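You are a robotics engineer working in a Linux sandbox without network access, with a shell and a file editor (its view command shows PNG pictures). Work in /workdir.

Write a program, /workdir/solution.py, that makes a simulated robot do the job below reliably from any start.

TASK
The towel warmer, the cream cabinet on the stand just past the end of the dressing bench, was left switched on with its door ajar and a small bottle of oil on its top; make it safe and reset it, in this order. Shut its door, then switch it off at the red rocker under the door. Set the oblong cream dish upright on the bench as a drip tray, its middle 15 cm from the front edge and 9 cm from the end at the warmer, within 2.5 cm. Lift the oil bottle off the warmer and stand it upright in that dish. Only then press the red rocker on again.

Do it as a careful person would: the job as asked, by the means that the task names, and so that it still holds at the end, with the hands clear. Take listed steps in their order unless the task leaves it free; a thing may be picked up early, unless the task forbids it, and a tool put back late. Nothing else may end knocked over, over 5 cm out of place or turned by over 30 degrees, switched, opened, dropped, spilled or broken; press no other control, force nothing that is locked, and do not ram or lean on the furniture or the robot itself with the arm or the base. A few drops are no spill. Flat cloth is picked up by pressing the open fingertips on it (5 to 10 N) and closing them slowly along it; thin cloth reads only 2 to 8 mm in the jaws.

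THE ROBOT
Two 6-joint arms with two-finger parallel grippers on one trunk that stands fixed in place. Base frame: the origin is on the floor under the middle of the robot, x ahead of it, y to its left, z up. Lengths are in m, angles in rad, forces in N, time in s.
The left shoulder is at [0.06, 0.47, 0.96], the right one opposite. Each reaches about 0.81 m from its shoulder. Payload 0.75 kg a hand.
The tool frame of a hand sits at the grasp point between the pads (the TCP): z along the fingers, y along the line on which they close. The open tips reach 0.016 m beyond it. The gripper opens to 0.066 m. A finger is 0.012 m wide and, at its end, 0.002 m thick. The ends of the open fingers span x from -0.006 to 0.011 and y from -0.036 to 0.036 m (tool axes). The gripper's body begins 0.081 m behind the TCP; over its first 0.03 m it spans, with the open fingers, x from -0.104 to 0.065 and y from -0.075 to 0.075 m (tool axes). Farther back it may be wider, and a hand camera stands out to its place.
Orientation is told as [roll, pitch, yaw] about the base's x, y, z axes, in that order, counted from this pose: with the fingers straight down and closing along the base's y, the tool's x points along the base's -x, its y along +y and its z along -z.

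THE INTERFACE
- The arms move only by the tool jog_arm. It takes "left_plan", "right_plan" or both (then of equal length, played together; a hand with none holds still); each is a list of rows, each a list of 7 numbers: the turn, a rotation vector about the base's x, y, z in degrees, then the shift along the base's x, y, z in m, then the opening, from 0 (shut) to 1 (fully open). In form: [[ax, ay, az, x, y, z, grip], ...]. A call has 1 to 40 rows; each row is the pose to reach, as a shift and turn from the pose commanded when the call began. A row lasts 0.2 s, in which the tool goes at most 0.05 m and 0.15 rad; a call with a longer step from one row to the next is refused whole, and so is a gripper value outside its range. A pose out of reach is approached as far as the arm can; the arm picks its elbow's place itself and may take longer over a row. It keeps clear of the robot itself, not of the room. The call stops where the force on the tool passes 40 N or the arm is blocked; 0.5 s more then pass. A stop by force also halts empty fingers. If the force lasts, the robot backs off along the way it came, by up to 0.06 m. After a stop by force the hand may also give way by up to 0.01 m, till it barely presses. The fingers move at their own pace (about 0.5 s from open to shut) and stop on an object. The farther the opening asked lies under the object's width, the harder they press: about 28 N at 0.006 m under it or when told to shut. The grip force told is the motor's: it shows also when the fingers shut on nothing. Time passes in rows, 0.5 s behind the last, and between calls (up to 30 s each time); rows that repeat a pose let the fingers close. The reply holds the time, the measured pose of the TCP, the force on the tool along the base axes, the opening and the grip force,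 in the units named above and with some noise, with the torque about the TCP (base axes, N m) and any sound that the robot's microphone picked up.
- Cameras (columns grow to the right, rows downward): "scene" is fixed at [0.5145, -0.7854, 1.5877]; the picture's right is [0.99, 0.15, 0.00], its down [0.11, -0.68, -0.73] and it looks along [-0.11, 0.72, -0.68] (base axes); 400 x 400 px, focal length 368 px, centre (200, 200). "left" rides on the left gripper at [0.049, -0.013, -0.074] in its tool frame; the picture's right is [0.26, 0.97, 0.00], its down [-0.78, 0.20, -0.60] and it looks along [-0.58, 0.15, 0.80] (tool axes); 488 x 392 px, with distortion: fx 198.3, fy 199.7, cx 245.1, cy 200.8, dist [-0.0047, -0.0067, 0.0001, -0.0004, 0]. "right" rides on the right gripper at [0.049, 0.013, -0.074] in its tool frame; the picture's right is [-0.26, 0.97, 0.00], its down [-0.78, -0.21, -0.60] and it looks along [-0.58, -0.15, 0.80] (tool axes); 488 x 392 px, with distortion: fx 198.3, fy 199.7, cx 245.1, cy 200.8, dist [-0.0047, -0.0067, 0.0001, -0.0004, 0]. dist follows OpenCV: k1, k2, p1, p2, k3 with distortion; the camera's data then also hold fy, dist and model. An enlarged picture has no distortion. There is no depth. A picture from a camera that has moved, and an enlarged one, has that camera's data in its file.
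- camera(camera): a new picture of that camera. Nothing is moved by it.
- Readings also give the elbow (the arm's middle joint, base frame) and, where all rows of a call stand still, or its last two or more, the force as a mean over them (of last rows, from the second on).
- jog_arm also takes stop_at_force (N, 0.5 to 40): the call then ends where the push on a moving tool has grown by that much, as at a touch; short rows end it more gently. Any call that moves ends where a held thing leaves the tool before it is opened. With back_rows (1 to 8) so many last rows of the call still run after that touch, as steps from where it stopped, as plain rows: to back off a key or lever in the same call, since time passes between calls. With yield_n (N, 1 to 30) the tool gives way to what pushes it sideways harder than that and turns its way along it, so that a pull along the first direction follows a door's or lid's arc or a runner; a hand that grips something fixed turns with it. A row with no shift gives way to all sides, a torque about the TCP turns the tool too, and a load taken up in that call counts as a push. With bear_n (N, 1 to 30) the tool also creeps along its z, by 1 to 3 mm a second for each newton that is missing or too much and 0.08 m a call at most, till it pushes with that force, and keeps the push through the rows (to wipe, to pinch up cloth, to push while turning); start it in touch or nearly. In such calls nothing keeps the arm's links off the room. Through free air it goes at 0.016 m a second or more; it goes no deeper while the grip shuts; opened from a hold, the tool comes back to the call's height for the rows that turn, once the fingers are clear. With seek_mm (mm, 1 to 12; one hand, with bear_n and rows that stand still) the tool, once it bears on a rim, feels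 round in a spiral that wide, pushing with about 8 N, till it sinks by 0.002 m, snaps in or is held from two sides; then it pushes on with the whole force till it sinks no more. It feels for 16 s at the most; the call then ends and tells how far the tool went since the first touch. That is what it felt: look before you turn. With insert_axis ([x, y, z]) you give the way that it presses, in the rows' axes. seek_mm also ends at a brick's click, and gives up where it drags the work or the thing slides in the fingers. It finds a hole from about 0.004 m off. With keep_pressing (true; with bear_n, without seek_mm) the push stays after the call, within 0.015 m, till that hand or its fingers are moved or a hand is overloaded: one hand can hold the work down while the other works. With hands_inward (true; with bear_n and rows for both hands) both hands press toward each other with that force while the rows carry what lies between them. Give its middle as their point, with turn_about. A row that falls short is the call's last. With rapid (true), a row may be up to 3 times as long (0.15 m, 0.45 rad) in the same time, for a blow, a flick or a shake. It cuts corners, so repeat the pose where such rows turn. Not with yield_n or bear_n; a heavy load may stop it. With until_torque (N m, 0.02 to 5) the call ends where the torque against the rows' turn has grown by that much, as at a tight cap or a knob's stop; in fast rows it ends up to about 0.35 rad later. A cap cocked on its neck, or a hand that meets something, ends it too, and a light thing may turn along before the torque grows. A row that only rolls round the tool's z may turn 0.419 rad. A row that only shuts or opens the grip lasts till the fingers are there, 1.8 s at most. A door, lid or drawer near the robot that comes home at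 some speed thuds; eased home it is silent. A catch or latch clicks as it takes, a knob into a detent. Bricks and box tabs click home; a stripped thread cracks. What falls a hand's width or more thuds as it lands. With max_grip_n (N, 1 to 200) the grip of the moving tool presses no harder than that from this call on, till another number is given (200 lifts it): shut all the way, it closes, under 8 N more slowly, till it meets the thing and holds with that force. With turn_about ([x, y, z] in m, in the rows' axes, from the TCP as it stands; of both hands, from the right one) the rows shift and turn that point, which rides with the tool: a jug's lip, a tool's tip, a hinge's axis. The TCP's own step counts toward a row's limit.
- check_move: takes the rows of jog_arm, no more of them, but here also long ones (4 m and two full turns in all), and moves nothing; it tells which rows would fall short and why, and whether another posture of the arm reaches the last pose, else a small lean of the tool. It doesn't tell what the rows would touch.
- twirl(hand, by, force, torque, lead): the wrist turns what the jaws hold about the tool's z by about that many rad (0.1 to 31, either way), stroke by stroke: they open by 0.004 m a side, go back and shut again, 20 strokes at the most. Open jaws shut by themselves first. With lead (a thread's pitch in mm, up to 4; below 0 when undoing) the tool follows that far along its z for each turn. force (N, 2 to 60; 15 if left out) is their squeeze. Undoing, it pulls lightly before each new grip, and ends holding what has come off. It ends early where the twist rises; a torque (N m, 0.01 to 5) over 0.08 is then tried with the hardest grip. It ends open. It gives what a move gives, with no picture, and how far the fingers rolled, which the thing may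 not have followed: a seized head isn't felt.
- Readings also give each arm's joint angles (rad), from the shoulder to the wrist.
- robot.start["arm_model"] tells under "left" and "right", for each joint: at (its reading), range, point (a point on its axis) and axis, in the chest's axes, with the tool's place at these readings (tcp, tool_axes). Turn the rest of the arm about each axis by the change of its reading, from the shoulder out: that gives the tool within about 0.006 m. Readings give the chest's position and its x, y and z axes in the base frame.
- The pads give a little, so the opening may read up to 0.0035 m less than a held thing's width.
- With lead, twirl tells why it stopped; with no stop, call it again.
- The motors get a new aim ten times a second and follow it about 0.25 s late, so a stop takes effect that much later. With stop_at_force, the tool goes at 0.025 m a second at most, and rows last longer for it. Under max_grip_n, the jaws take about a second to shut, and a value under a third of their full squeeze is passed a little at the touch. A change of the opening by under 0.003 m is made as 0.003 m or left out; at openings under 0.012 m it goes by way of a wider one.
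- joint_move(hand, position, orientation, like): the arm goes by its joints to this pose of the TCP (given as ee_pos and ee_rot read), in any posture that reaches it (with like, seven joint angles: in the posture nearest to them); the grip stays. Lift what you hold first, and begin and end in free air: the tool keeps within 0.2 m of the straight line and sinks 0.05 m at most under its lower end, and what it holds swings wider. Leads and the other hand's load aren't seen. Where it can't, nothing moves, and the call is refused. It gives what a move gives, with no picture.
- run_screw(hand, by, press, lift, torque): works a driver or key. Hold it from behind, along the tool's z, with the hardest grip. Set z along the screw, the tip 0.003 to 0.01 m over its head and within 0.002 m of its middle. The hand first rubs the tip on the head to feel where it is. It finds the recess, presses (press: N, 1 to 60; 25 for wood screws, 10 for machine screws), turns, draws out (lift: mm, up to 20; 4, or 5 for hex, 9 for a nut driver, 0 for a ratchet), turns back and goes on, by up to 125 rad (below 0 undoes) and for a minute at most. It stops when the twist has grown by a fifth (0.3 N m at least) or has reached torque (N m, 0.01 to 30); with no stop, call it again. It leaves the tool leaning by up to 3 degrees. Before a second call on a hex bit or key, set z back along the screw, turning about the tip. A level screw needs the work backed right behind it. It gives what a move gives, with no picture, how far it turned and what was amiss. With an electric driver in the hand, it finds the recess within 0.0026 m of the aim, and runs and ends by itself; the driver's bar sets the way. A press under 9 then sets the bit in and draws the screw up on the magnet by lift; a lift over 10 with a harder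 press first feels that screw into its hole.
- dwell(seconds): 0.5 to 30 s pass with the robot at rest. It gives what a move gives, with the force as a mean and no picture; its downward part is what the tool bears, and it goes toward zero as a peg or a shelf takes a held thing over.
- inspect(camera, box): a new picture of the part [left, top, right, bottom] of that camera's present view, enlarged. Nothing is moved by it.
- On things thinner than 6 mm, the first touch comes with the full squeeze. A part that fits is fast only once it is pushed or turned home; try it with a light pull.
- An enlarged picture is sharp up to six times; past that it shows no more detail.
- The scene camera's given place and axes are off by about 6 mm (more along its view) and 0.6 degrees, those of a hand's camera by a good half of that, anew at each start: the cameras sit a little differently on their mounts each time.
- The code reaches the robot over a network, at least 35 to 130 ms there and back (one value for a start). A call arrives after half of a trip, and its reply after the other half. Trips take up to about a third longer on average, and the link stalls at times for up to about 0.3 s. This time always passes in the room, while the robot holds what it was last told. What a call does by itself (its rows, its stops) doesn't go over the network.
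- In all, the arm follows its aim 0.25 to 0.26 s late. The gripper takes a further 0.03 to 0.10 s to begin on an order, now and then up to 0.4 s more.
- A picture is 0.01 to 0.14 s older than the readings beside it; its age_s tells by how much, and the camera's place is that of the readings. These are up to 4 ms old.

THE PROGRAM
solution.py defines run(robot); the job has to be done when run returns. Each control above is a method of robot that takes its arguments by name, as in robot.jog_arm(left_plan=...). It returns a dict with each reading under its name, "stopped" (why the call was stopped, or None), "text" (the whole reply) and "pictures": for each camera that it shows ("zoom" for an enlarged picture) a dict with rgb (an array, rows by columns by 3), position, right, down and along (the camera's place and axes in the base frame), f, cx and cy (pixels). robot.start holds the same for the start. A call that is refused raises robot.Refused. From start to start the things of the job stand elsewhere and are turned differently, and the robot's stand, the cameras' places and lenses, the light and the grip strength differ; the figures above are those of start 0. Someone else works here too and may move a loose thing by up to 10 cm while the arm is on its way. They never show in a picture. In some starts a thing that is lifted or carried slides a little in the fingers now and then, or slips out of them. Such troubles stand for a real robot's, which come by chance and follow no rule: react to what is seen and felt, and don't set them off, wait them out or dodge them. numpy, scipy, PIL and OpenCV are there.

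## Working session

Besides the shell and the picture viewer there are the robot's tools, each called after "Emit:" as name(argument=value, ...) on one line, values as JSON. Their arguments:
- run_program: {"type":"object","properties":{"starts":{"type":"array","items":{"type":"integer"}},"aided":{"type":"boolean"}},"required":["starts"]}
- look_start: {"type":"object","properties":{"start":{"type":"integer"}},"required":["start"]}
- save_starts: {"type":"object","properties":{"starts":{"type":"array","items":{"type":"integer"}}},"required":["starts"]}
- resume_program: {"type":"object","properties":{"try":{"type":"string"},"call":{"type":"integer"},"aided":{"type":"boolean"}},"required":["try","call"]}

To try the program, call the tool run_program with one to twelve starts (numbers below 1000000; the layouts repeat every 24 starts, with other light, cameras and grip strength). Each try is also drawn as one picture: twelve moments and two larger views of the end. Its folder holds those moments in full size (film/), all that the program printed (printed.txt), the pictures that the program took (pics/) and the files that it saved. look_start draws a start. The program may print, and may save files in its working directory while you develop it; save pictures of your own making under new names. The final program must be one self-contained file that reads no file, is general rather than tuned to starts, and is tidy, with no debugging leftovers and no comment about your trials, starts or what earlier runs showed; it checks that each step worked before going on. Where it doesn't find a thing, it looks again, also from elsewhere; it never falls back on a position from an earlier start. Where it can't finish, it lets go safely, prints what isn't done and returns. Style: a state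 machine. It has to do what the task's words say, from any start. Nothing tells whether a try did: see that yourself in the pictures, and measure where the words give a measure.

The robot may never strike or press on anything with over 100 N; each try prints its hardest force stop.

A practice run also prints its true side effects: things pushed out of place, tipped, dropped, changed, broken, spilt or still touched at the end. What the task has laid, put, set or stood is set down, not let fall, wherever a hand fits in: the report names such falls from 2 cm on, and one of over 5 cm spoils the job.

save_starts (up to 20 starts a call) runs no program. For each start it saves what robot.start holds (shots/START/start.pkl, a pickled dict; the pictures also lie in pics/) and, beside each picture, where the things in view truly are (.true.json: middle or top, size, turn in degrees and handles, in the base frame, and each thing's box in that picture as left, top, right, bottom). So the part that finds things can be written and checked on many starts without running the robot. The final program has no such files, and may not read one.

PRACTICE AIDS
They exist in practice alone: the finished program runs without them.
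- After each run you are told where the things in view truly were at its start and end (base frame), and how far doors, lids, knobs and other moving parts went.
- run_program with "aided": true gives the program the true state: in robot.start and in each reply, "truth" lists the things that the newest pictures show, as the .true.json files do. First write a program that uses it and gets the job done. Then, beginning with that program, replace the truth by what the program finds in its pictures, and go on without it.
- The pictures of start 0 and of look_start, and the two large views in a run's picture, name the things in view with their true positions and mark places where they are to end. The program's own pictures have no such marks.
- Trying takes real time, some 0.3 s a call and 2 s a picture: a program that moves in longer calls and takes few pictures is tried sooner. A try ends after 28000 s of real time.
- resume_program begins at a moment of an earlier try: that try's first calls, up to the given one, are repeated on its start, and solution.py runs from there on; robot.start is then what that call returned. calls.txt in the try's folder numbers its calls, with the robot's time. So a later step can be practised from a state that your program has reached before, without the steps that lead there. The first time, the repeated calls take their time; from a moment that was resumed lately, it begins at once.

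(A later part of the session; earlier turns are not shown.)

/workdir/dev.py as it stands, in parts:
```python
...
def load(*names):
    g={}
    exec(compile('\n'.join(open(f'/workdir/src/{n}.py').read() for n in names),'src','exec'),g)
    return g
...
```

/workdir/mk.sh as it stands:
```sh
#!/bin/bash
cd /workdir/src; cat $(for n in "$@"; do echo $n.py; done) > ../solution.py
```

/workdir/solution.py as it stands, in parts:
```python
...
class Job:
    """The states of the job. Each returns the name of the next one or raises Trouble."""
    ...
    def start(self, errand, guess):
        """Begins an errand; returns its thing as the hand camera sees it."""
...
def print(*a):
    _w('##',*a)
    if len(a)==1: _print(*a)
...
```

```bash
cd /workdir; grep -n "===== fetch" -A32 runs/021_start44/log.txt | cut -c1-170 | tail -22; echo; grep -n "===== stand_bottle" -A22 runs/035_start101/log.txt | cut -c1-190 | sed -n 10,22p; echo;  grep -n "left the tool" -B12 runs/028_start78/log.txt | cut -c1-170 | head -13
```

```text
136-[129] t=141.2 l glide p=[0.6836 0.1948 1.2173] err=[0.1 1.3 0. ] rot=0.3 w=0.0659 F=[-23.1, 9.1, -9.9] 
137-[130] follow bottle (array([0.6804, 0.1938, 1.1412]), -0.0, 0.8, 3.0)
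138-      truth bottle [0.68, 0.191, 1.18] 2
139-      truth lid [0.681, 0.192, 1.215] 2
140-[131] t=144.6 l grip p=[0.6846 0.1955 1.218 ]  w=0.0202 F=[-17.7, 6.0, -0.3] 
141-      truth bottle [0.679, 0.192, 1.192] 2
142-      truth lid [0.677, 0.193, 1.227] 2
143-[132] t=146.0 l glide p=[0.6806 0.1956 1.23  ] err=[ 0.9 -0.1 -7.4] rot=1.0 w=0.0202 F=[26.5, -9.8, 9.0] 
144-      truth bottle [0.678, 0.192, 1.2] 3
145-      truth lid [0.677, 0.193, 1.234] 3
146-[133] t=147.0 l glide p=[0.6803 0.1964 1.2365] err=[ 0.7  0.7 -0.8] rot=0.3 w=0.0202 F=[-0.9, 0.5, -9.6] 
147-[134] hold bottle d=[-1.4  0.5  2.7] turn=[ 0.  -3.2 -0.7] up=[-0.044  0.037  0.998] foot=[0.6837 0.1935 1.1615]  0.97
148-      truth bottle [-8.267, -10.628, -59.997] 86
149-[135] t=151.2 l glide p=[0.5535 0.0319 1.236 ] err=[27.7 34.3  0.9] rot=4.0 w=0.0 F=[-6.8, 6.0, -5.8] stopped in row 15 (left hand): the held thing left the tool; the
150-## fetch the bottle: the left arm was stopped in row 15 (left hand): the held thing left the tool; the commanded pose is now the measured one
151-## take stock: the bottle has left the fingers
152-===== take_stock
153-[137] t=156.2 l glide p=[0.2401 0.3096 1.1633] err=[ 0.7 -1.1  3.2] rot=0.9 w=0.0 F=[8.0, -7.3, 8.5] 
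154-[144] t=162.9 r grip p=[ 0.1669 -0.6842  1.1645]  w=0.0659 F=[-0.3, 4.2, -4.2] 
155-[146] t=169.1 r glide p=[ 0.5973 -0.2113  0.9984] err=[-3.5 -1.  -2.4] rot=0.8 w=0.0659 F=[-15.6, -8.0, -1.5] 
156-[147] t=169.9 r glide p=[ 0.6031 -0.2095  1.0015] err=[2.2 0.8 0.7] rot=0.3 w=0.0659 F=[-17.1, -8.0, -2.8] 
157-[148] look right off=[-0.1  0.1  0.1  1.3  0.3  1.7]

136-[160] t=189.2 r glide p=[0.4451 0.1072 0.8812] err=[-0.3  1.3 -0.1] rot=0.3 w=0.0658 F=[-14.5, -20.5, 0.7] 
137-[161] follow bottle (array([0.4567, 0.1227, 0.7964]), 0.0, 0.94, 0.3)
138-[162] t=191.0 r glide p=[0.4574 0.1221 0.8645] err=[ 0.6 -0.3  0.3] rot=0.4 w=0.0658 F=[-16.4, -23.1, 2.3] 
139-[163] follow bottle (array([0.4561, 0.1214, 0.7979]), -0.0, 0.98, 0.2)
140-[164] t=193.9 r grip p=[0.4581 0.1237 0.8663]  w=0.0203 F=[-6.9, -10.4, 3.9] 
141-[165] t=195.3 r glide p=[0.4582 0.122  0.8781] err=[ 0.9 -0.2 -6.5] rot=0.4 w=0.0203 F=[4.4, 8.2, -9.1] 
142-[166] t=196.3 r glide p=[0.4581 0.1213 0.8821] err=[ 0.9 -0.9 -2.4] rot=0.8 w=0.0203 F=[-1.1, -1.4, -9.6] 
143-[167] hold bottle d=[ 1.9 -1.2 -1.6] turn=[-0.7 -0.1 -2.4] up=[-0.022  0.022  1.   ] foot=[0.4567 0.1169 0.815 ]  
144-[168] t=198.9 r glide p=[0.4589 0.1215 0.9442] err=[ -0.1  -2.7 -12.9] rot=1.0 w=0.0 F=[1.4, 2.0, 0.0] stopped in row 5 (right hand): the held thing left the tool; the commanded pose is 
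145-## stand the bottle: the right arm was stopped in row 5 (right hand): the held thing left the tool; the commanded pose is now the measured one
146-## take stock: the bottle has left the fingers
147-===== take_stock
148-[170] t=204.0 r glide p=[ 0.1959 -0.2739  1.1629] err=[ 1.7 -2.9  2.9] rot=1.4 w=0.0 F=[-0.7, 3.1, -7.6] 

216-      truth bottle [0.556, 0.009, 0.912] 2
217-      truth lid [0.556, 0.009, 0.947] 2
218-[172] t=196.0 r glide p=[0.5587 0.0131 0.958 ] err=[-1.1  0.7  0.8] rot=0.4 w=0.0187 F=[9.1, 8.6, -6.1] 
219-      truth p dish [0.65, -0.138, 0.862] 0
220-      truth bottle [0.579, -0.104, 0.908] 1
221-      truth lid [0.579, -0.104, 0.943] 1
222-[173] t=198.2 r glide p=[ 0.5831 -0.1015  0.9547] err=[-0.5 -0.3 -2.4] rot=0.7 w=0.0187 F=[19.6, 15.2, -1.1] 
223-      truth lid [0.579, -0.105, 0.943] 1
224-[174] hold bottle d=[17.9 -0.5 15.1] turn=[ 0.2 -2.1 -0.2] up=[-0.022 -0.012  1.   ] foot=[ 0.5774 -0.1063  0.8643]  0.93
225-      truth p dish [0.652, -0.14, 0.862] 0
226-      truth bottle [0.579, -0.099, 0.89] 0
227-      truth lid [0.579, -0.099, 0.924] 0
228:[176] t=201.1 r glide p=[ 0.614  -0.117   0.9652] err=[-39.8  18.2 -15. ] rot=4.6 w=0.0 F=[3.0, 1.0, 1.3] stopped in row 4 (right hand): the held thing left the tool;
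```

```bash
cd /workdir; cp -r src src_v9; ./mk.sh a_head b_vision c_things c_loose d_arm d_errand e_job; cp solution.py final_b.py; awk 'length>120' solution.py; wc -l solution.py; python -m pyflakes solution.py 2>&1 | head; grep -n "print(\|open(" solution.py; cat > t_init.py <<'E'
import glob,pickle,numpy as np,warnings
warnings.simplefilter('error')
import solution as S
N=[]
for f in sorted(glob.glob('shots/*/start.pkl')):
    class R: start=pickle.load(open(f,'rb'))
    j=S.Job(R);N.append([*j.left.nudge,*j.right.nudge])
N=np.array(N);print(len(N),(N[:,0]==0).sum(),(N[:,6]==0).sum(),np.abs(N).max(0).round(4))
E
python t_init.py
```

```text
1483 solution.py
python3.13: No module named pyflakes
1480:            print(f"{state}: {trouble}")
1483:    print("not done: " + ", ".join(missing) if missing else "done")
121 0 0 [0.0069 0.0056 0.0144 0.0015 0.0019 0.0049 0.0069 0.0064 0.0107 0.0013
 0.002  0.0046]
Exception ignored in: <_io.FileIO name='shots/0/start.pkl' mode='rb' closefd=True>
Traceback (most recent call last):
  File "/workdir/t_init.py", line 6, in R
    class R: start=pickle.load(open(f,'rb'))
ResourceWarning: unclosed file <_io.BufferedReader name='shots/0/start.pkl'>
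Exception ignored in: <_io.FileIO name='shots/1/start.pkl' mode='rb' closefd=True>
Traceback (most recent call last):
  File "/workdir/t_init.py", line 6, in R
    class R: start=pickle.load(open(f,'rb'))
ResourceWarning: unclosed file <_io.BufferedReader name='shots/1/start.pkl'>
Exception ignored in: <_io.FileIO name='shots/10/start.pkl' mode='rb' closefd=True>
Traceback (most recent call last):
  File "/workdir/t_init.py", line 6, in R
    class R: start=pickle.load(open(f,'rb'))
ResourceWarning: unclosed file <_io.BufferedReader name='shots/10/start.pkl'>
Exception ignored in: <_io.FileIO name='shots/1000/start.pkl' mode='rb' closefd=True>
Traceback (most recent call last):
  File "/workdir/t_init.py", line 6, in R
    class R: start=pickle.load(open(f,'rb'))
ResourceWarning: unclosed file <_io.BufferedReader name='shots/1000/start.pkl'>
Exception ignored in: <_io.FileIO name='shots/1001/start.pkl' mode='rb' closefd=True>
Traceback (most recent call last):
  File "/workdir/t_init.py", line 6, in R
    class R: start=pickle.load(open(f,'rb'))
ResourceWarning: unclosed file <_io.BufferedReader name='shots/1001/start.pkl'>
Exception ignored in: <_io.FileIO name='shots/1002/start.pkl' mode='rb' closefd=True>
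Traceback (most recent call last):
  File "/workdir/t_init.py", line 6, in R
    class R: start=pickle.load(open(f,'rb'))
ResourceWarning: unclosed file <_io.BufferedReader name='shots/1002/start.pkl'>
Exception ignored in: <_io.FileIO name='shots/1003/start.pkl' mode='rb' closefd=True>
Traceback (most recent call last):
  File "/workdir/t_init.py", line 6, in R
    class R: start=pickle.load(open(f,'rb'))
ResourceWarning: unclosed file <_io.BufferedReader name='shots/1003/start.pkl'>
Exception ignored in: <_io.FileIO name='shots/1004/start.pkl' mode='rb' closefd=True>
Traceback (most recent call last):
  File "/workdir/t_init.py", line 6, in R
    class R: start=pickle.load(open(f,'rb'))
ResourceWarning: unclosed file <_io.BufferedReader name='shots/1004/start.pkl'>
Exception ignored in: <_io.FileIO name='shots/1005/start.pkl' mode='rb' closefd=True>
Traceback (most recent call last):
  File "/workdir/t_init.py", line 6, in R
    class R: start=pickle.load(open(f,'rb'))
ResourceWarning: unclosed file <_io.BufferedReader name='shots/1005/start.pkl'>
Exception ignored in: <_io.FileIO name='shots/1006/start.pkl' mode='rb' closefd=True>
Traceback (most recent call last):
  File "/workdir/t_init.py", line 6, in R
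    class R: start=pickle.load(open(f,'rb'))
ResourceWarning: unclosed file <_io.BufferedReader name='shots/1006/start.pkl'>
Exception ignored in: <_io.FileIO name='shots/1007/start.pkl' mode='rb' closefd=True>
Traceback (most recent call last):
  File "/workdir/t_init.py", line 6, in R
    class R: start=pickle.load(open(f,'rb'))
ResourceWarning: unclosed file <_io.BufferedReader name='shots/1007/start.pkl'>
Exception ignored in: <_io.FileIO name='shots/1008/start.pkl' mode='rb' closefd=True>
Traceback (most recent call last):
  File "/workdir/t_init.py", line 6, in R
    class R: start=pickle.load(open(f,'rb'))
ResourceWarning: unclosed file <_io.BufferedReader name='shots/1008/start.pkl'>
Exception ignored in: <_io.FileIO name='shots/1009/start.pkl' mode='rb' closefd=True>
Traceback (most recent call last):
  File "/workdir/t_init.py", line 6, in R
    class R: start=pickle.load(open(f,'rb'))
ResourceWarning: unclosed file <_io.BufferedReader name='shots/1009/start.pkl'>
Exception ignored in: <_io.FileIO name='shots/1010/start.pkl' mode='rb' closefd=True>
Traceback (most recent call last):
  File "/workdir/t_init.py", line 6, in R
    class R: start=pickle.load(open(f,'rb'))
ResourceWarning: unclosed file <_io.BufferedReader name='shots/1010/start.pkl'>
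Exception ignored in: <_io.FileIO name='shots/1011/start.pkl' mode='rb' closefd=True>
Traceback (most recent call last):
  File "/workdir/t_init.py", line 6, in R
    class R: start=pickle.load(open(f,'rb'))
ResourceWarning: unclosed file <_io.BufferedReader name='shots/1011/start.pkl'>
Exception ignored in: <_io.FileIO name='shots/1012/start.pkl' mode='rb' closefd=True>
Traceback (most recent call last):
  File "/workdir/t_init.py", line 6, in R
    class R: start=pickle.load(open(f,'rb'))
ResourceWarning: unclosed file <_io.BufferedReader name='shots/1012/start.pkl'>
Exception ignored in: <_io.FileIO name='shots/1013/start.pkl' mode='rb' closefd=True>
Traceback (most recent call last):
  File "/workdir/t_init.py", line 6, in R
    class R: start=pickle.load(open(f,'rb'))
ResourceWarning: unclosed file <_io.BufferedReader name='shots/1013/start.pkl'>
Exception ignored in: <_io.FileIO name='shots/1014/start.pkl' mode='rb' closefd=True>
Traceback (most recent call last):
  File "/workdir/t_init.py", line 6, in R
    class R: start=pickle.load(open(f,'rb'))
ResourceWarning: unclosed file <_io.BufferedReader name='shots/1014/start.pkl'>
Exception ignored in: <_io.FileIO name='shots/1015/start.pkl' mode='rb' closefd=True>
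Traceback (most recent call last):
  File "/workdir/t_init.py", line 6, in R
    class R: start=pickle.load(open(f,'rb'))
ResourceWarning: unclosed file <_io.BufferedReader name='shots/1015/start.pkl'>
Exception ignored in: <_io.FileIO name='shots/1016/start.pkl' mode='rb' closefd=True>
Traceback (most recent call last):
  File "/workdir/t_init.py", line 6, in R
    class R: start=pickle.load(open(f,'rb'))
ResourceWarning: unclosed file <_io.BufferedReader name='shots/1016/start.pkl'>
Exception ignored in: <_io.FileIO name='shots/1017/start.pkl' mode='rb' closefd=True>
Traceback (most recent call last):
  File "/workdir/t_init.py", line 6, in R
    class R: start=pickle.load(open(f,'rb'))
ResourceWarning: unclosed file <_io.BufferedReader name='shots/1017/start.pkl'>
Exception ignored in: <_io.FileIO name='shots/1018/start.pkl' mode='rb' closefd=True>
Traceback (most recent call last):
  File "/workdir/t_init.py", line 6, in R
    class R: start=pickle.load(open(f,'rb'))
ResourceWarning: unclosed file <_io.BufferedReader name='shots/1018/start.pkl'>
Exception ignored in: <_io.FileIO name='shots/1019/start.pkl' mode='rb' closefd=True>
Traceback (most recent call last):
  File "/workdir/t_init.py", line 6, in R
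    class R: start=pickle.load(open(f,'rb'))
ResourceWarning: unclosed file <_io.BufferedReader name='shots/1019/start.pkl'>
Exception ignored in: <_io.FileIO name='shots/1020/start.pkl' mode='rb' closefd=True>
Traceback (most recent call last):
  File "/workdir/t_init.py", line 6, in R
    class R: start=pickle.load(open(f,'rb'))
ResourceWarning: unclosed file <_io.BufferedReader name='shots/1020/start.pkl'>
Exception ignored in: <_io.FileIO name='shots/1021/start.pkl' mode='rb' closefd=True>
Traceback (most recent call last):
  File "/workdir/t_init.py", line 6, in R
    class R: start=pickle.load(open(f,'rb'))
ResourceWarning: unclosed file <_io.BufferedReader name='shots/1021/start.pkl'>
Exception ignored in: <_io.FileIO name='shots/1022/start.pkl' mode='rb' closefd=True>
Traceback (most recent call last):
  File "/workdir/t_init.py", line 6, in R
    class R: start=pickle.load(open(f,'rb'))
ResourceWarning: unclosed file <_io.BufferedReader name='shots/1022/start.pkl'>
Exception ignored in: <_io.FileIO name='shots/1023/start.pkl' mode='rb' closefd=True>
Traceback (most recent call last):
  File "/workdir/t_init.py", line 6, in R
    class R: start=pickle.load(open(f,'rb'))
ResourceWarning: unclosed file <_io.BufferedReader name='shots/1023/start.pkl'>
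Exception ignored in: <_io.FileIO name='shots/1024/start.pkl' mode='rb' closefd=True>
Traceback (most recent call last):
  File "/workdir/t_init.py", line 6, in R
    class R: start=pickle.load(open(f,'rb'))
ResourceWarning: unclosed file <_io.BufferedReader name='shots/1024/start.pkl'>
Exception ignored in: <_io.FileIO name='shots/1025/start.pkl' mode='rb' closefd=True>
Traceback (most recent call last):
  File "/workdir/t_init.py", line 6, in R
    class R: start=pickle.load(open(f,'rb'))
ResourceWarning: unclosed file <_io.BufferedReader name='shots/1025/start.pkl'>
Exception ignored in: <_io.FileIO name='shots/1026/start.pkl' mode='rb' closefd=True>
Traceback (most recent call last):
  File "/workdir/t_init.py", line 6, in R
    class R: start=pickle.load(open(f,'rb'))
ResourceWarning: unclosed file <_io.BufferedReader name='shots/1026/start.pkl'>
Exception ignored in: <_io.FileIO name='shots/1027/start.pkl' mode='rb' closefd=True>
Traceback (most recent call last):
  File "/workdir/t_init.py", line 6, in R
    class R: start=pickle.load(open(f,'rb'))
ResourceWarning: unclosed file <_io.BufferedReader name='shots/1027/start.pkl'>
Exception ignored in: <_io.FileIO name='shots/1028/start.pkl' mode='rb' closefd=True>
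Traceback (most recent call last):
  File "/workdir/t_init.py", line 6, in R
    class R: start=pickle.load(open(f,'rb'))
ResourceWarning: unclosed file <_io.BufferedReader name='shots/1028/start.pkl'>
Exception ignored in: <_io.FileIO name='shots/1029/start.pkl' mode='rb' closefd=True>
Traceback (most recent call last):
  File "/workdir/t_init.py", line 6, in R
    class R: start=pickle.load(open(f,'rb'))
ResourceWarning: unclosed file <_io.BufferedReader name='shots/1029/start.pkl'>
Exception ignored in: <_io.FileIO name='shots/1030/start.pkl' mode='rb' closefd=True>
Traceback (most recent call last):
  File "/workdir/t_init.py", line 6, in R
    class R: start=pickle.load(open(f,'rb'))
ResourceWarning: unclosed file <_io.BufferedReader name='shots/1030/start.pkl'>
Exception ignored in: <_io.FileIO name='shots/1031/start.pkl' mode='rb' closefd=True>
Traceback (most recent call last):
  File "/workdir/t_init.py", line 6, in R
    class R: start=pickle.load(open(f,'rb'))
ResourceWarning: unclosed file <_io.BufferedReader name='shots/1031/start.pkl'>
Exception ignored in: <_io.FileIO name='shots/1032/start.pkl' mode='rb' closefd=True>
Traceback (most recent call last):
  File "/workdir/t_init.py", line 6, in R
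    class R: start=pickle.load(open(f,'rb'))
ResourceWarning: unclosed file <_io.BufferedReader name='shots/1032/start.pkl'>
Exception ignored in: <_io.FileIO name='shots/1033/start.pkl' mode='rb' closefd=True>
Traceback (most recent call last):
  File "/workdir/t_init.py", line 6, in R
    class R: start=pickle.load(open(f,'rb'))
ResourceWarning: unclosed file <_io.BufferedReader name='shots/1033/start.pkl'>
Exception ignored in: <_io.FileIO name='shots/1034/start.pkl' mode='rb' closefd=True>
Traceback (most recent call last):
  File "/workdir/t_init.py", line 6, in R
    class R: start=pickle.load(open(f,'rb'))
ResourceWarning: unclosed file <_io.BufferedReader name='shots/1034/start.pkl'>
Exception ignored in: <_io.FileIO name='shots/1035/start.pkl' mode='rb' closefd=True>
Traceback (most recent call last):
  File "/workdir/t_init.py", line 6, in R
    class R: start=pickle.load(open(f,'rb'))
ResourceWarning: unclosed file <_io.BufferedReader name='shots/1035/start.pkl'>
Exception ignored in: <_io.FileIO name='shots/1036/start.pkl' mode='rb' closefd=True>
Traceback (most recent call last):
  File "/workdir/t_init.py", line 6, in R
    class R: start=pickle.load(open(f,'rb'))
ResourceWarning: unclosed file <_io.BufferedReader name='shots/1036/start.pkl'>
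Exception ignored in: <_io.FileIO name='shots/1037/start.pkl' mode='rb' closefd=True>
Traceback (most recent call last):
  File "/workdir/t_init.py", line 6, in R
    class R: start=pickle.load(open(f,'rb'))
ResourceWarning: unclosed file <_io.BufferedReader name='shots/1037/start.pkl'>
Exception ignored in: <_io.FileIO name='shots/1038/start.pkl' mode='rb' closefd=True>
Traceback (most recent call last):
  File "/workdir/t_init.py", line 6, in R
    class R: start=pickle.load(open(f,'rb'))
ResourceWarning: unclosed file <_io.BufferedReader name='shots/1038/start.pkl'>
Exception ignored in: <_io.FileIO name='shots/1039/start.pkl' mode='rb' closefd=True>
Traceback (most recent call last):
  File "/workdir/t_init.py", line 6, in R
    class R: start=pickle.load(open(f,'rb'))
ResourceWarning: unclosed file <_io.BufferedReader name='shots/1039/start.pkl'>
Exception ignored in: <_io.FileIO name='shots/11/start.pkl' mode='rb' closefd=True>
Traceback (most recent call last):
  File "/workdir/t_init.py", line 6, in R
    class R: start=pickle.load(open(f,'rb'))
ResourceWarning: unclosed file <_io.BufferedReader name='shots/11/start.pkl'>
Exception ignored in: <_io.FileIO name='shots/12/start.pkl' mode='rb' closefd=True>
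Traceback (most recent call last):
  File "/workdir/t_init.py", line 6, in R
    class R: start=pickle.load(open(f,'rb'))
ResourceWarning: unclosed file <_io.BufferedReader name='shots/12/start.pkl'>
Exception ignored in: <_io.FileIO name='shots/125/start.pkl' mode='rb' closefd=True>
Traceback (most recent call last):
  File "/workdir/t_init.py", line 6, in R
    class R: start=pickle.load(open(f,'rb'))
ResourceWarning: unclosed file <_io.BufferedReader name='shots/125/start.pkl'>
Exception ignored in: <_io.FileIO name='shots/13/start.pkl' mode='rb' closefd=True>
Traceback (most recent call last):
  File "/workdir/t_init.py", line 6, in R
    class R: start=pickle.load(open(f,'rb'))
ResourceWarning: unclosed file <_io.BufferedReader name='shots/13/start.pkl'>
Exception ignored in: <_io.FileIO name='shots/14/start.pkl' mode='rb' closefd=True>
Traceback (most recent call last):
  File "/workdir/t_init.py", line 6, in R
    class R: start=pickle.load(open(f,'rb'))
ResourceWarning: unclosed file <_io.BufferedReader name='shots/14/start.pkl'>
Exception ignored in: <_io.FileIO name='shots/15/start.pkl' mode='rb' closefd=True>
Traceback (most recent call last):
  File "/workdir/t_init.py", line 6, in R
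    class R: start=pickle.load(open(f,'rb'))
ResourceWarning: unclosed file <_io.BufferedReader name='shots/15/start.pkl'>
Exception ignored in: <_io.FileIO name='shots/16/start.pkl' mode='rb' closefd=True>
Traceback (most recent call last):
  File "/workdir/t_init.py", line 6, in R
    class R: start=pickle.load(open(f,'rb'))
ResourceWarning: unclosed file <_io.BufferedReader name='shots/16/start.pkl'>
Exception ignored in: <_io.FileIO name='shots/17/start.pkl' mode='rb' closefd=True>
Traceback (most recent call last):
  File "/workdir/t_init.py", line 6, in R
    class R: start=pickle.load(open(f,'rb'))
ResourceWarning: unclosed file <_io.BufferedReader name='shots/17/start.pkl'>
Exception ignored in: <_io.FileIO name='shots/18/start.pkl' mode='rb' closefd=True>
Traceback (most recent call last):
  File "/workdir/t_init.py", line 6, in R
    class R: start=pickle.load(open(f,'rb'))
< truncated lines 260-346 >
...e>
Traceback (most recent call last):
  File "/workdir/t_init.py", line 6, in R
    class R: start=pickle.load(open(f,'rb'))
ResourceWarning: unclosed file <_io.BufferedReader name='shots/23/start.pkl'>
Exception ignored in: <_io.FileIO name='shots/2306/start.pkl' mode='rb' closefd=True>
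Traceback (most recent call last):
  File "/workdir/t_init.py", line 6, in R
    class R: start=pickle.load(open(f,'rb'))
ResourceWarning: unclosed file <_io.BufferedReader name='shots/2306/start.pkl'>
Exception ignored in: <_io.FileIO name='shots/2330/start.pkl' mode='rb' closefd=True>
Traceback (most recent call last):
  File "/workdir/t_init.py", line 6, in R
    class R: start=pickle.load(open(f,'rb'))
ResourceWarning: unclosed file <_io.BufferedReader name='shots/2330/start.pkl'>
Exception ignored in: <_io.FileIO name='shots/2354/start.pkl' mode='rb' closefd=True>
Traceback (most recent call last):
  File "/workdir/t_init.py", line 6, in R
    class R: start=pickle.load(open(f,'rb'))
ResourceWarning: unclosed file <_io.BufferedReader name='shots/2354/start.pkl'>
Exception ignored in: <_io.FileIO name='shots/2378/start.pkl' mode='rb' closefd=True>
Traceback (most recent call last):
  File "/workdir/t_init.py", line 6, in R
    class R: start=pickle.load(open(f,'rb'))
ResourceWarning: unclosed file <_io.BufferedReader name='shots/2378/start.pkl'>
Exception ignored in: <_io.FileIO name='shots/24/start.pkl' mode='rb' closefd=True>
Traceback (most recent call last):
  File "/workdir/t_init.py", line 6, in R
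    class R: start=pickle.load(open(f,'rb'))
ResourceWarning: unclosed file <_io.BufferedReader name='shots/24/start.pkl'>
Exception ignored in: <_io.FileIO name='shots/2402/start.pkl' mode='rb' closefd=True>
Traceback (most recent call last):
  File "/workdir/t_init.py", line 6, in R
    class R: start=pickle.load(open(f,'rb'))
ResourceWarning: unclosed file <_io.BufferedReader name='shots/2402/start.pkl'>
Exception ignored in: <_io.FileIO name='shots/2426/start.pkl' mode='rb' closefd=True>
Traceback (most recent call last):
  File "/workdir/t_init.py", line 6, in R
    class R: start=pickle.load(open(f,'rb'))
ResourceWarning: unclosed file <_io.BufferedReader name='shots/2426/start.pkl'>
Exception ignored in: <_io.FileIO name='shots/2450/start.pkl' mode='rb' closefd=True>
Traceback (most recent call last):
  File "/workdir/t_init.py", line 6, in R
    class R: start=pickle.load(open(f,'rb'))
ResourceWarning: unclosed file <_io.BufferedReader name='shots/2450/start.pkl'>
Exception ignored in: <_io.FileIO name='shots/2474/start.pkl' mode='rb' closefd=True>
Traceback (most recent call last):
  File "/workdir/t_init.py", line 6, in R
    class R: start=pickle.load(open(f,'rb'))
ResourceWarning: unclosed file <_io.BufferedReader name='shots/2474/start.pkl'>
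Exception ignored in: <_io.FileIO name='shots/25/start.pkl' mode='rb' closefd=True>
Traceback (most recent call last):
  File "/workdir/t_init.py", line 6, in R
    class R: start=pickle.load(open(f,'rb'))
ResourceWarning: unclosed file <_io.BufferedReader name='shots/25/start.pkl'>
Exception ignored in: <_io.FileIO name='shots/26/start.pkl' mode='rb' closefd=True>
Traceback (most recent call last):
  File "/workdir/t_init.py", line 6, in R
    class R: start=pickle.load(open(f,'rb'))
ResourceWarning: unclosed file <_io.BufferedReader name='shots/26/start.pkl'>
Exception ignored in: <_io.FileIO name='shots/27/start.pkl' mode='rb' closefd=True>
Traceback (most recent call last):
  File "/workdir/t_init.py", line 6, in R
    class R: start=pickle.load(open(f,'rb'))
ResourceWarning: unclosed file <_io.BufferedReader name='shots/27/start.pkl'>
Exception ignored in: <_io.FileIO name='shots/28/start.pkl' mode='rb' closefd=True>
Traceback (most recent call last):
  File "/workdir/t_init.py", line 6, in R
    class R: start=pickle.load(open(f,'rb'))
ResourceWarning: unclosed file <_io.BufferedReader name='shots/28/start.pkl'>
Exception ignored in: <_io.FileIO name='shots/29/start.pkl' mode='rb' closefd=True>
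Traceback (most recent call last):
  File "/workdir/t_init.py", line 6, in R
    class R: start=pickle.load(open(f,'rb'))
ResourceWarning: unclosed file <_io.BufferedReader name='shots/29/start.pkl'>
Exception ignored in: <_io.FileIO name='shots/3/start.pkl' mode='rb' closefd=True>
Traceback (most recent call last):
  File "/workdir/t_init.py", line 6, in R
    class R: start=pickle.load(open(f,'rb'))
ResourceWarning: unclosed file <_io.BufferedReader name='shots/3/start.pkl'>
Exception ignored in: <_io.FileIO name='shots/30/start.pkl' mode='rb' closefd=True>
Traceback (most recent call last):
  File "/workdir/t_init.py", line 6, in R
    class R: start=pickle.load(open(f,'rb'))
ResourceWarning: unclosed file <_io.BufferedReader name='shots/30/start.pkl'>
Exception ignored in: <_io.FileIO name='shots/3000/start.pkl' mode='rb' closefd=True>
Traceback (most recent call last):
  File "/workdir/t_init.py", line 6, in R
    class R: start=pickle.load(open(f,'rb'))
ResourceWarning: unclosed file <_io.BufferedReader name='shots/3000/start.pkl'>
Exception ignored in: <_io.FileIO name='shots/3001/start.pkl' mode='rb' closefd=True>
Traceback (most recent call last):
  File "/workdir/t_init.py", line 6, in R
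    class R: start=pickle.load(open(f,'rb'))
ResourceWarning: unclosed file <_io.BufferedReader name='shots/3001/start.pkl'>
Exception ignored in: <_io.FileIO name='shots/3002/start.pkl' mode='rb' closefd=True>
Traceback (most recent call last):
  File "/workdir/t_init.py", line 6, in R
    class R: start=pickle.load(open(f,'rb'))
ResourceWarning: unclosed file <_io.BufferedReader name='shots/3002/start.pkl'>
Exception ignored in: <_io.FileIO name='shots/3003/start.pkl' mode='rb' closefd=True>
Traceback (most recent call last):
  File "/workdir/t_init.py", line 6, in R
    class R: start=pickle.load(open(f,'rb'))
ResourceWarning: unclosed file <_io.BufferedReader name='shots/3003/start.pkl'>
Exception ignored in: <_io.FileIO name='shots/3004/start.pkl' mode='rb' closefd=True>
Traceback (most recent call last):
  File "/workdir/t_init.py", line 6, in R
    class R: start=pickle.load(open(f,'rb'))
ResourceWarning: unclosed file <_io.BufferedReader name='shots/3004/start.pkl'>
Exception ignored in: <_io.FileIO name='shots/3005/start.pkl' mode='rb' closefd=True>
Traceback (most recent call last):
  File "/workdir/t_init.py", line 6, in R
    class R: start=pickle.load(open(f,'rb'))
ResourceWarning: unclosed file <_io.BufferedReader name='shots/3005/start.pkl'>
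Exception ignored in: <_io.FileIO name='shots/3006/start.pkl' mode='rb' closefd=True>
Traceback (most recent call last):
  File "/workdir/t_init.py", line 6, in R
    class R: start=pickle.load(open(f,'rb'))
ResourceWarning: unclosed file <_io.BufferedReader name='shots/3006/start.pkl'>
Exception ignored in: <_io.FileIO name='shots/3007/start.pkl' mode='rb' closefd=True>
Traceback (most recent call last):
  File "/workdir/t_init.py", line 6, in R
    class R: start=pickle.load(open(f,'rb'))
ResourceWarning: unclosed file <_io.BufferedReader name='shots/3007/start.pkl'>
Exception ignored in: <_io.FileIO name='shots/3008/start.pkl' mode='rb' closefd=True>
Traceback (most recent call last):
  File "/workdir/t_init.py", line 6, in R
    class R: start=pickle.load(open(f,'rb'))
ResourceWarning: unclosed file <_io.BufferedReader name='shots/3008/start.pkl'>
Exception ignored in: <_io.FileIO name='shots/3009/start.pkl' mode='rb' closefd=True>
Traceback (most recent call last):
  File "/workdir/t_init.py", line 6, in R
    class R: start=pickle.load(open(f,'rb'))
ResourceWarning: unclosed file <_io.BufferedReader name='shots/3009/start.pkl'>
Exception ignored in: <_io.FileIO name='shots/3010/start.pkl' mode='rb' closefd=True>
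Traceback (most recent call last):
  File "/workdir/t_init.py", line 6, in R
    class R: start=pickle.load(open(f,'rb'))
ResourceWarning: unclosed file <_io.BufferedReader name='shots/3010/start.pkl'>
Exception ignored in: <_io.FileIO name='shots/3011/start.pkl' mode='rb' closefd=True>
Traceback (most recent call last):
  File "/workdir/t_init.py", line 6, in R
    class R: start=pickle.load(open(f,'rb'))
ResourceWarning: unclosed file <_io.BufferedReader name='shots/3011/start.pkl'>
Exception ignored in: <_io.FileIO name='shots/3012/start.pkl' mode='rb' closefd=True>
Traceback (most recent call last):
  File "/workdir/t_init.py", line 6, in R
    class R: start=pickle.load(open(f,'rb'))
ResourceWarning: unclosed file <_io.BufferedReader name='shots/3012/start.pkl'>
Exception ignored in: <_io.FileIO name='shots/3013/start.pkl' mode='rb' closefd=True>
Traceback (most recent call last):
  File "/workdir/t_init.py", line 6, in R
    class R: start=pickle.load(open(f,'rb'))
ResourceWarning: unclosed file <_io.BufferedReader name='shots/3013/start.pkl'>
Exception ignored in: <_io.FileIO name='shots/3014/start.pkl' mode='rb' closefd=True>
Traceback (most recent call last):
  File "/workdir/t_init.py", line 6, in R
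    class R: start=pickle.load(open(f,'rb'))
ResourceWarning: unclosed file <_io.BufferedReader name='shots/3014/start.pkl'>
Exception ignored in: <_io.FileIO name='shots/3015/start.pkl' mode='rb' closefd=True>
Traceback (most recent call last):
  File "/workdir/t_init.py", line 6, in R
    class R: start=pickle.load(open(f,'rb'))
ResourceWarning: unclosed file <_io.BufferedReader name='shots/3015/start.pkl'>
Exception ignored in: <_io.FileIO name='shots/3016/start.pkl' mode='rb' closefd=True>
Traceback (most recent call last):
  File "/workdir/t_init.py", line 6, in R
    class R: start=pickle.load(open(f,'rb'))
ResourceWarning: unclosed file <_io.BufferedReader name='shots/3016/start.pkl'>
Exception ignored in: <_io.FileIO name='shots/3017/start.pkl' mode='rb' closefd=True>
Traceback (most recent call last):
  File "/workdir/t_init.py", line 6, in R
    class R: start=pickle.load(open(f,'rb'))
ResourceWarning: unclosed file <_io.BufferedReader name='shots/3017/start.pkl'>
Exception ignored in: <_io.FileIO name='shots/3018/start.pkl' mode='rb' closefd=True>
Traceback (most recent call last):
  File "/workdir/t_init.py", line 6, in R
    class R: start=pickle.load(open(f,'rb'))
ResourceWarning: unclosed file <_io.BufferedReader name='shots/3018/start.pkl'>
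Exception ignored in: <_io.FileIO name='shots/3019/start.pkl' mode='rb' closefd=True>
Traceback (most recent call last):
  File "/workdir/t_init.py", line 6, in R
    class R: start=pickle.load(open(f,'rb'))
ResourceWarning: unclosed file <_io.BufferedReader name='shots/3019/start.pkl'>
Exception ignored in: <_io.FileIO name='shots/31/start.pkl' mode='rb' closefd=True>
Traceback (most recent call last):
  File "/workdir/t_init.py", line 6, in R
    class R: start=pickle.load(open(f,'rb'))
ResourceWarning: unclosed file <_io.BufferedReader name='shots/31/start.pkl'>
Exception ignored in: <_io.FileIO name='shots/32/start.pkl' mode='rb' closefd=True>
Traceback (most recent call last):
  File "/workdir/t_init.py", line 6, in R
    class R: start=pickle.load(open(f,'rb'))
ResourceWarning: unclosed file <_io.BufferedReader name='shots/32/start.pkl'>
Exception ignored in: <_io.FileIO name='shots/33/start.pkl' mode='rb' closefd=True>
Traceback (most recent call last):
  File "/workdir/t_init.py", line 6, in R
    class R: start=pickle.load(open(f,'rb'))
ResourceWarning: unclosed file <_io.BufferedReader name='shots/33/start.pkl'>
Exception ignored in: <_io.FileIO name='shots/34/start.pkl' mode='rb' closefd=True>
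Traceback (most recent call last):
  File "/workdir/t_init.py", line 6, in R
    class R: start=pickle.load(open(f,'rb'))
ResourceWarning: unclosed file <_io.BufferedReader name='shots/34/start.pkl'>
Exception ignored in: <_io.FileIO name='shots/35/start.pkl' mode='rb' closefd=True>
Traceback (most recent call last):
  File "/workdir/t_init.py", line 6, in R
    class R: start=pickle.load(open(f,'rb'))
ResourceWarning: unclosed file <_io.BufferedReader name='shots/35/start.pkl'>
Exception ignored in: <_io.FileIO name='shots/36/start.pkl' mode='rb' closefd=True>
Traceback (most recent call last):
  File "/workdir/t_init.py", line 6, in R
    class R: start=pickle.load(open(f,'rb'))
ResourceWarning: unclosed file <_io.BufferedReader name='shots/36/start.pkl'>
Exception ignored in: <_io.FileIO name='shots/37/start.pkl' mode='rb' closefd=True>
Traceback (most recent call last):
  File "/workdir/t_init.py", line 6, in R
    class R: start=pickle.load(open(f,'rb'))
ResourceWarning: unclosed file <_io.BufferedReader name='shots/37/start.pkl'>
Exception ignored in: <_io.FileIO name='shots/38/start.pkl' mode='rb' closefd=True>
Traceback (most recent call last):
  File "/workdir/t_init.py", line 6, in R
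    class R: start=pickle.load(open(f,'rb'))
ResourceWarning: unclosed file <_io.BufferedReader name='shots/38/start.pkl'>
Exception ignored in: <_io.FileIO name='shots/39/start.pkl' mode='rb' closefd=True>
Traceback (most recent call last):
  File "/workdir/t_init.py", line 6, in R
    class R: start=pickle.load(open(f,'rb'))
ResourceWarning: unclosed file <_io.BufferedReader name='shots/39/start.pkl'>
Exception ignored in: <_io.FileIO name='shots/4/start.pkl' mode='rb' closefd=True>
Traceback (most recent call last):
  File "/workdir/t_init.py", line 6, in R
    class R: start=pickle.load(open(f,'rb'))
ResourceWarning: unclosed file <_io.BufferedReader name='shots/4/start.pkl'>
Exception ignored in: <_io.FileIO name='shots/5/start.pkl' mode='rb' closefd=True>
Traceback (most recent call last):
  File "/workdir/t_init.py", line 6, in R
    class R: start=pickle.load(open(f,'rb'))
ResourceWarning: unclosed file <_io.BufferedReader name='shots/5/start.pkl'>
Exception ignored in: <_io.FileIO name='shots/6/start.pkl' mode='rb' closefd=True>
Traceback (most recent call last):
  File "/workdir/t_init.py", line 6, in R
    class R: start=pickle.load(open(f,'rb'))
ResourceWarning: unclosed file <_io.BufferedReader name='shots/6/start.pkl'>
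Exception ignored in: <_io.FileIO name='shots/7/start.pkl' mode='rb' closefd=True>
Traceback (most recent call last):
  File "/workdir/t_init.py", line 6, in R
    class R: start=pickle.load(open(f,'rb'))
ResourceWarning: unclosed file <_io.BufferedReader name='shots/7/start.pkl'>
Exception ignored in: <_io.FileIO name='shots/8/start.pkl' mode='rb' closefd=True>
Traceback (most recent call last):
  File "/workdir/t_init.py", line 6, in R
    class R: start=pickle.load(open(f,'rb'))
ResourceWarning: unclosed file <_io.BufferedReader name='shots/8/start.pkl'>
Exception ignored in: <_io.FileIO name='shots/9/start.pkl' mode='rb' closefd=True>
Traceback (most recent call last):
  File "/workdir/t_init.py", line 6, in R
    class R: start=pickle.load(open(f,'rb'))
ResourceWarning: unclosed file <_io.BufferedReader name='shots/9/start.pkl'>
```

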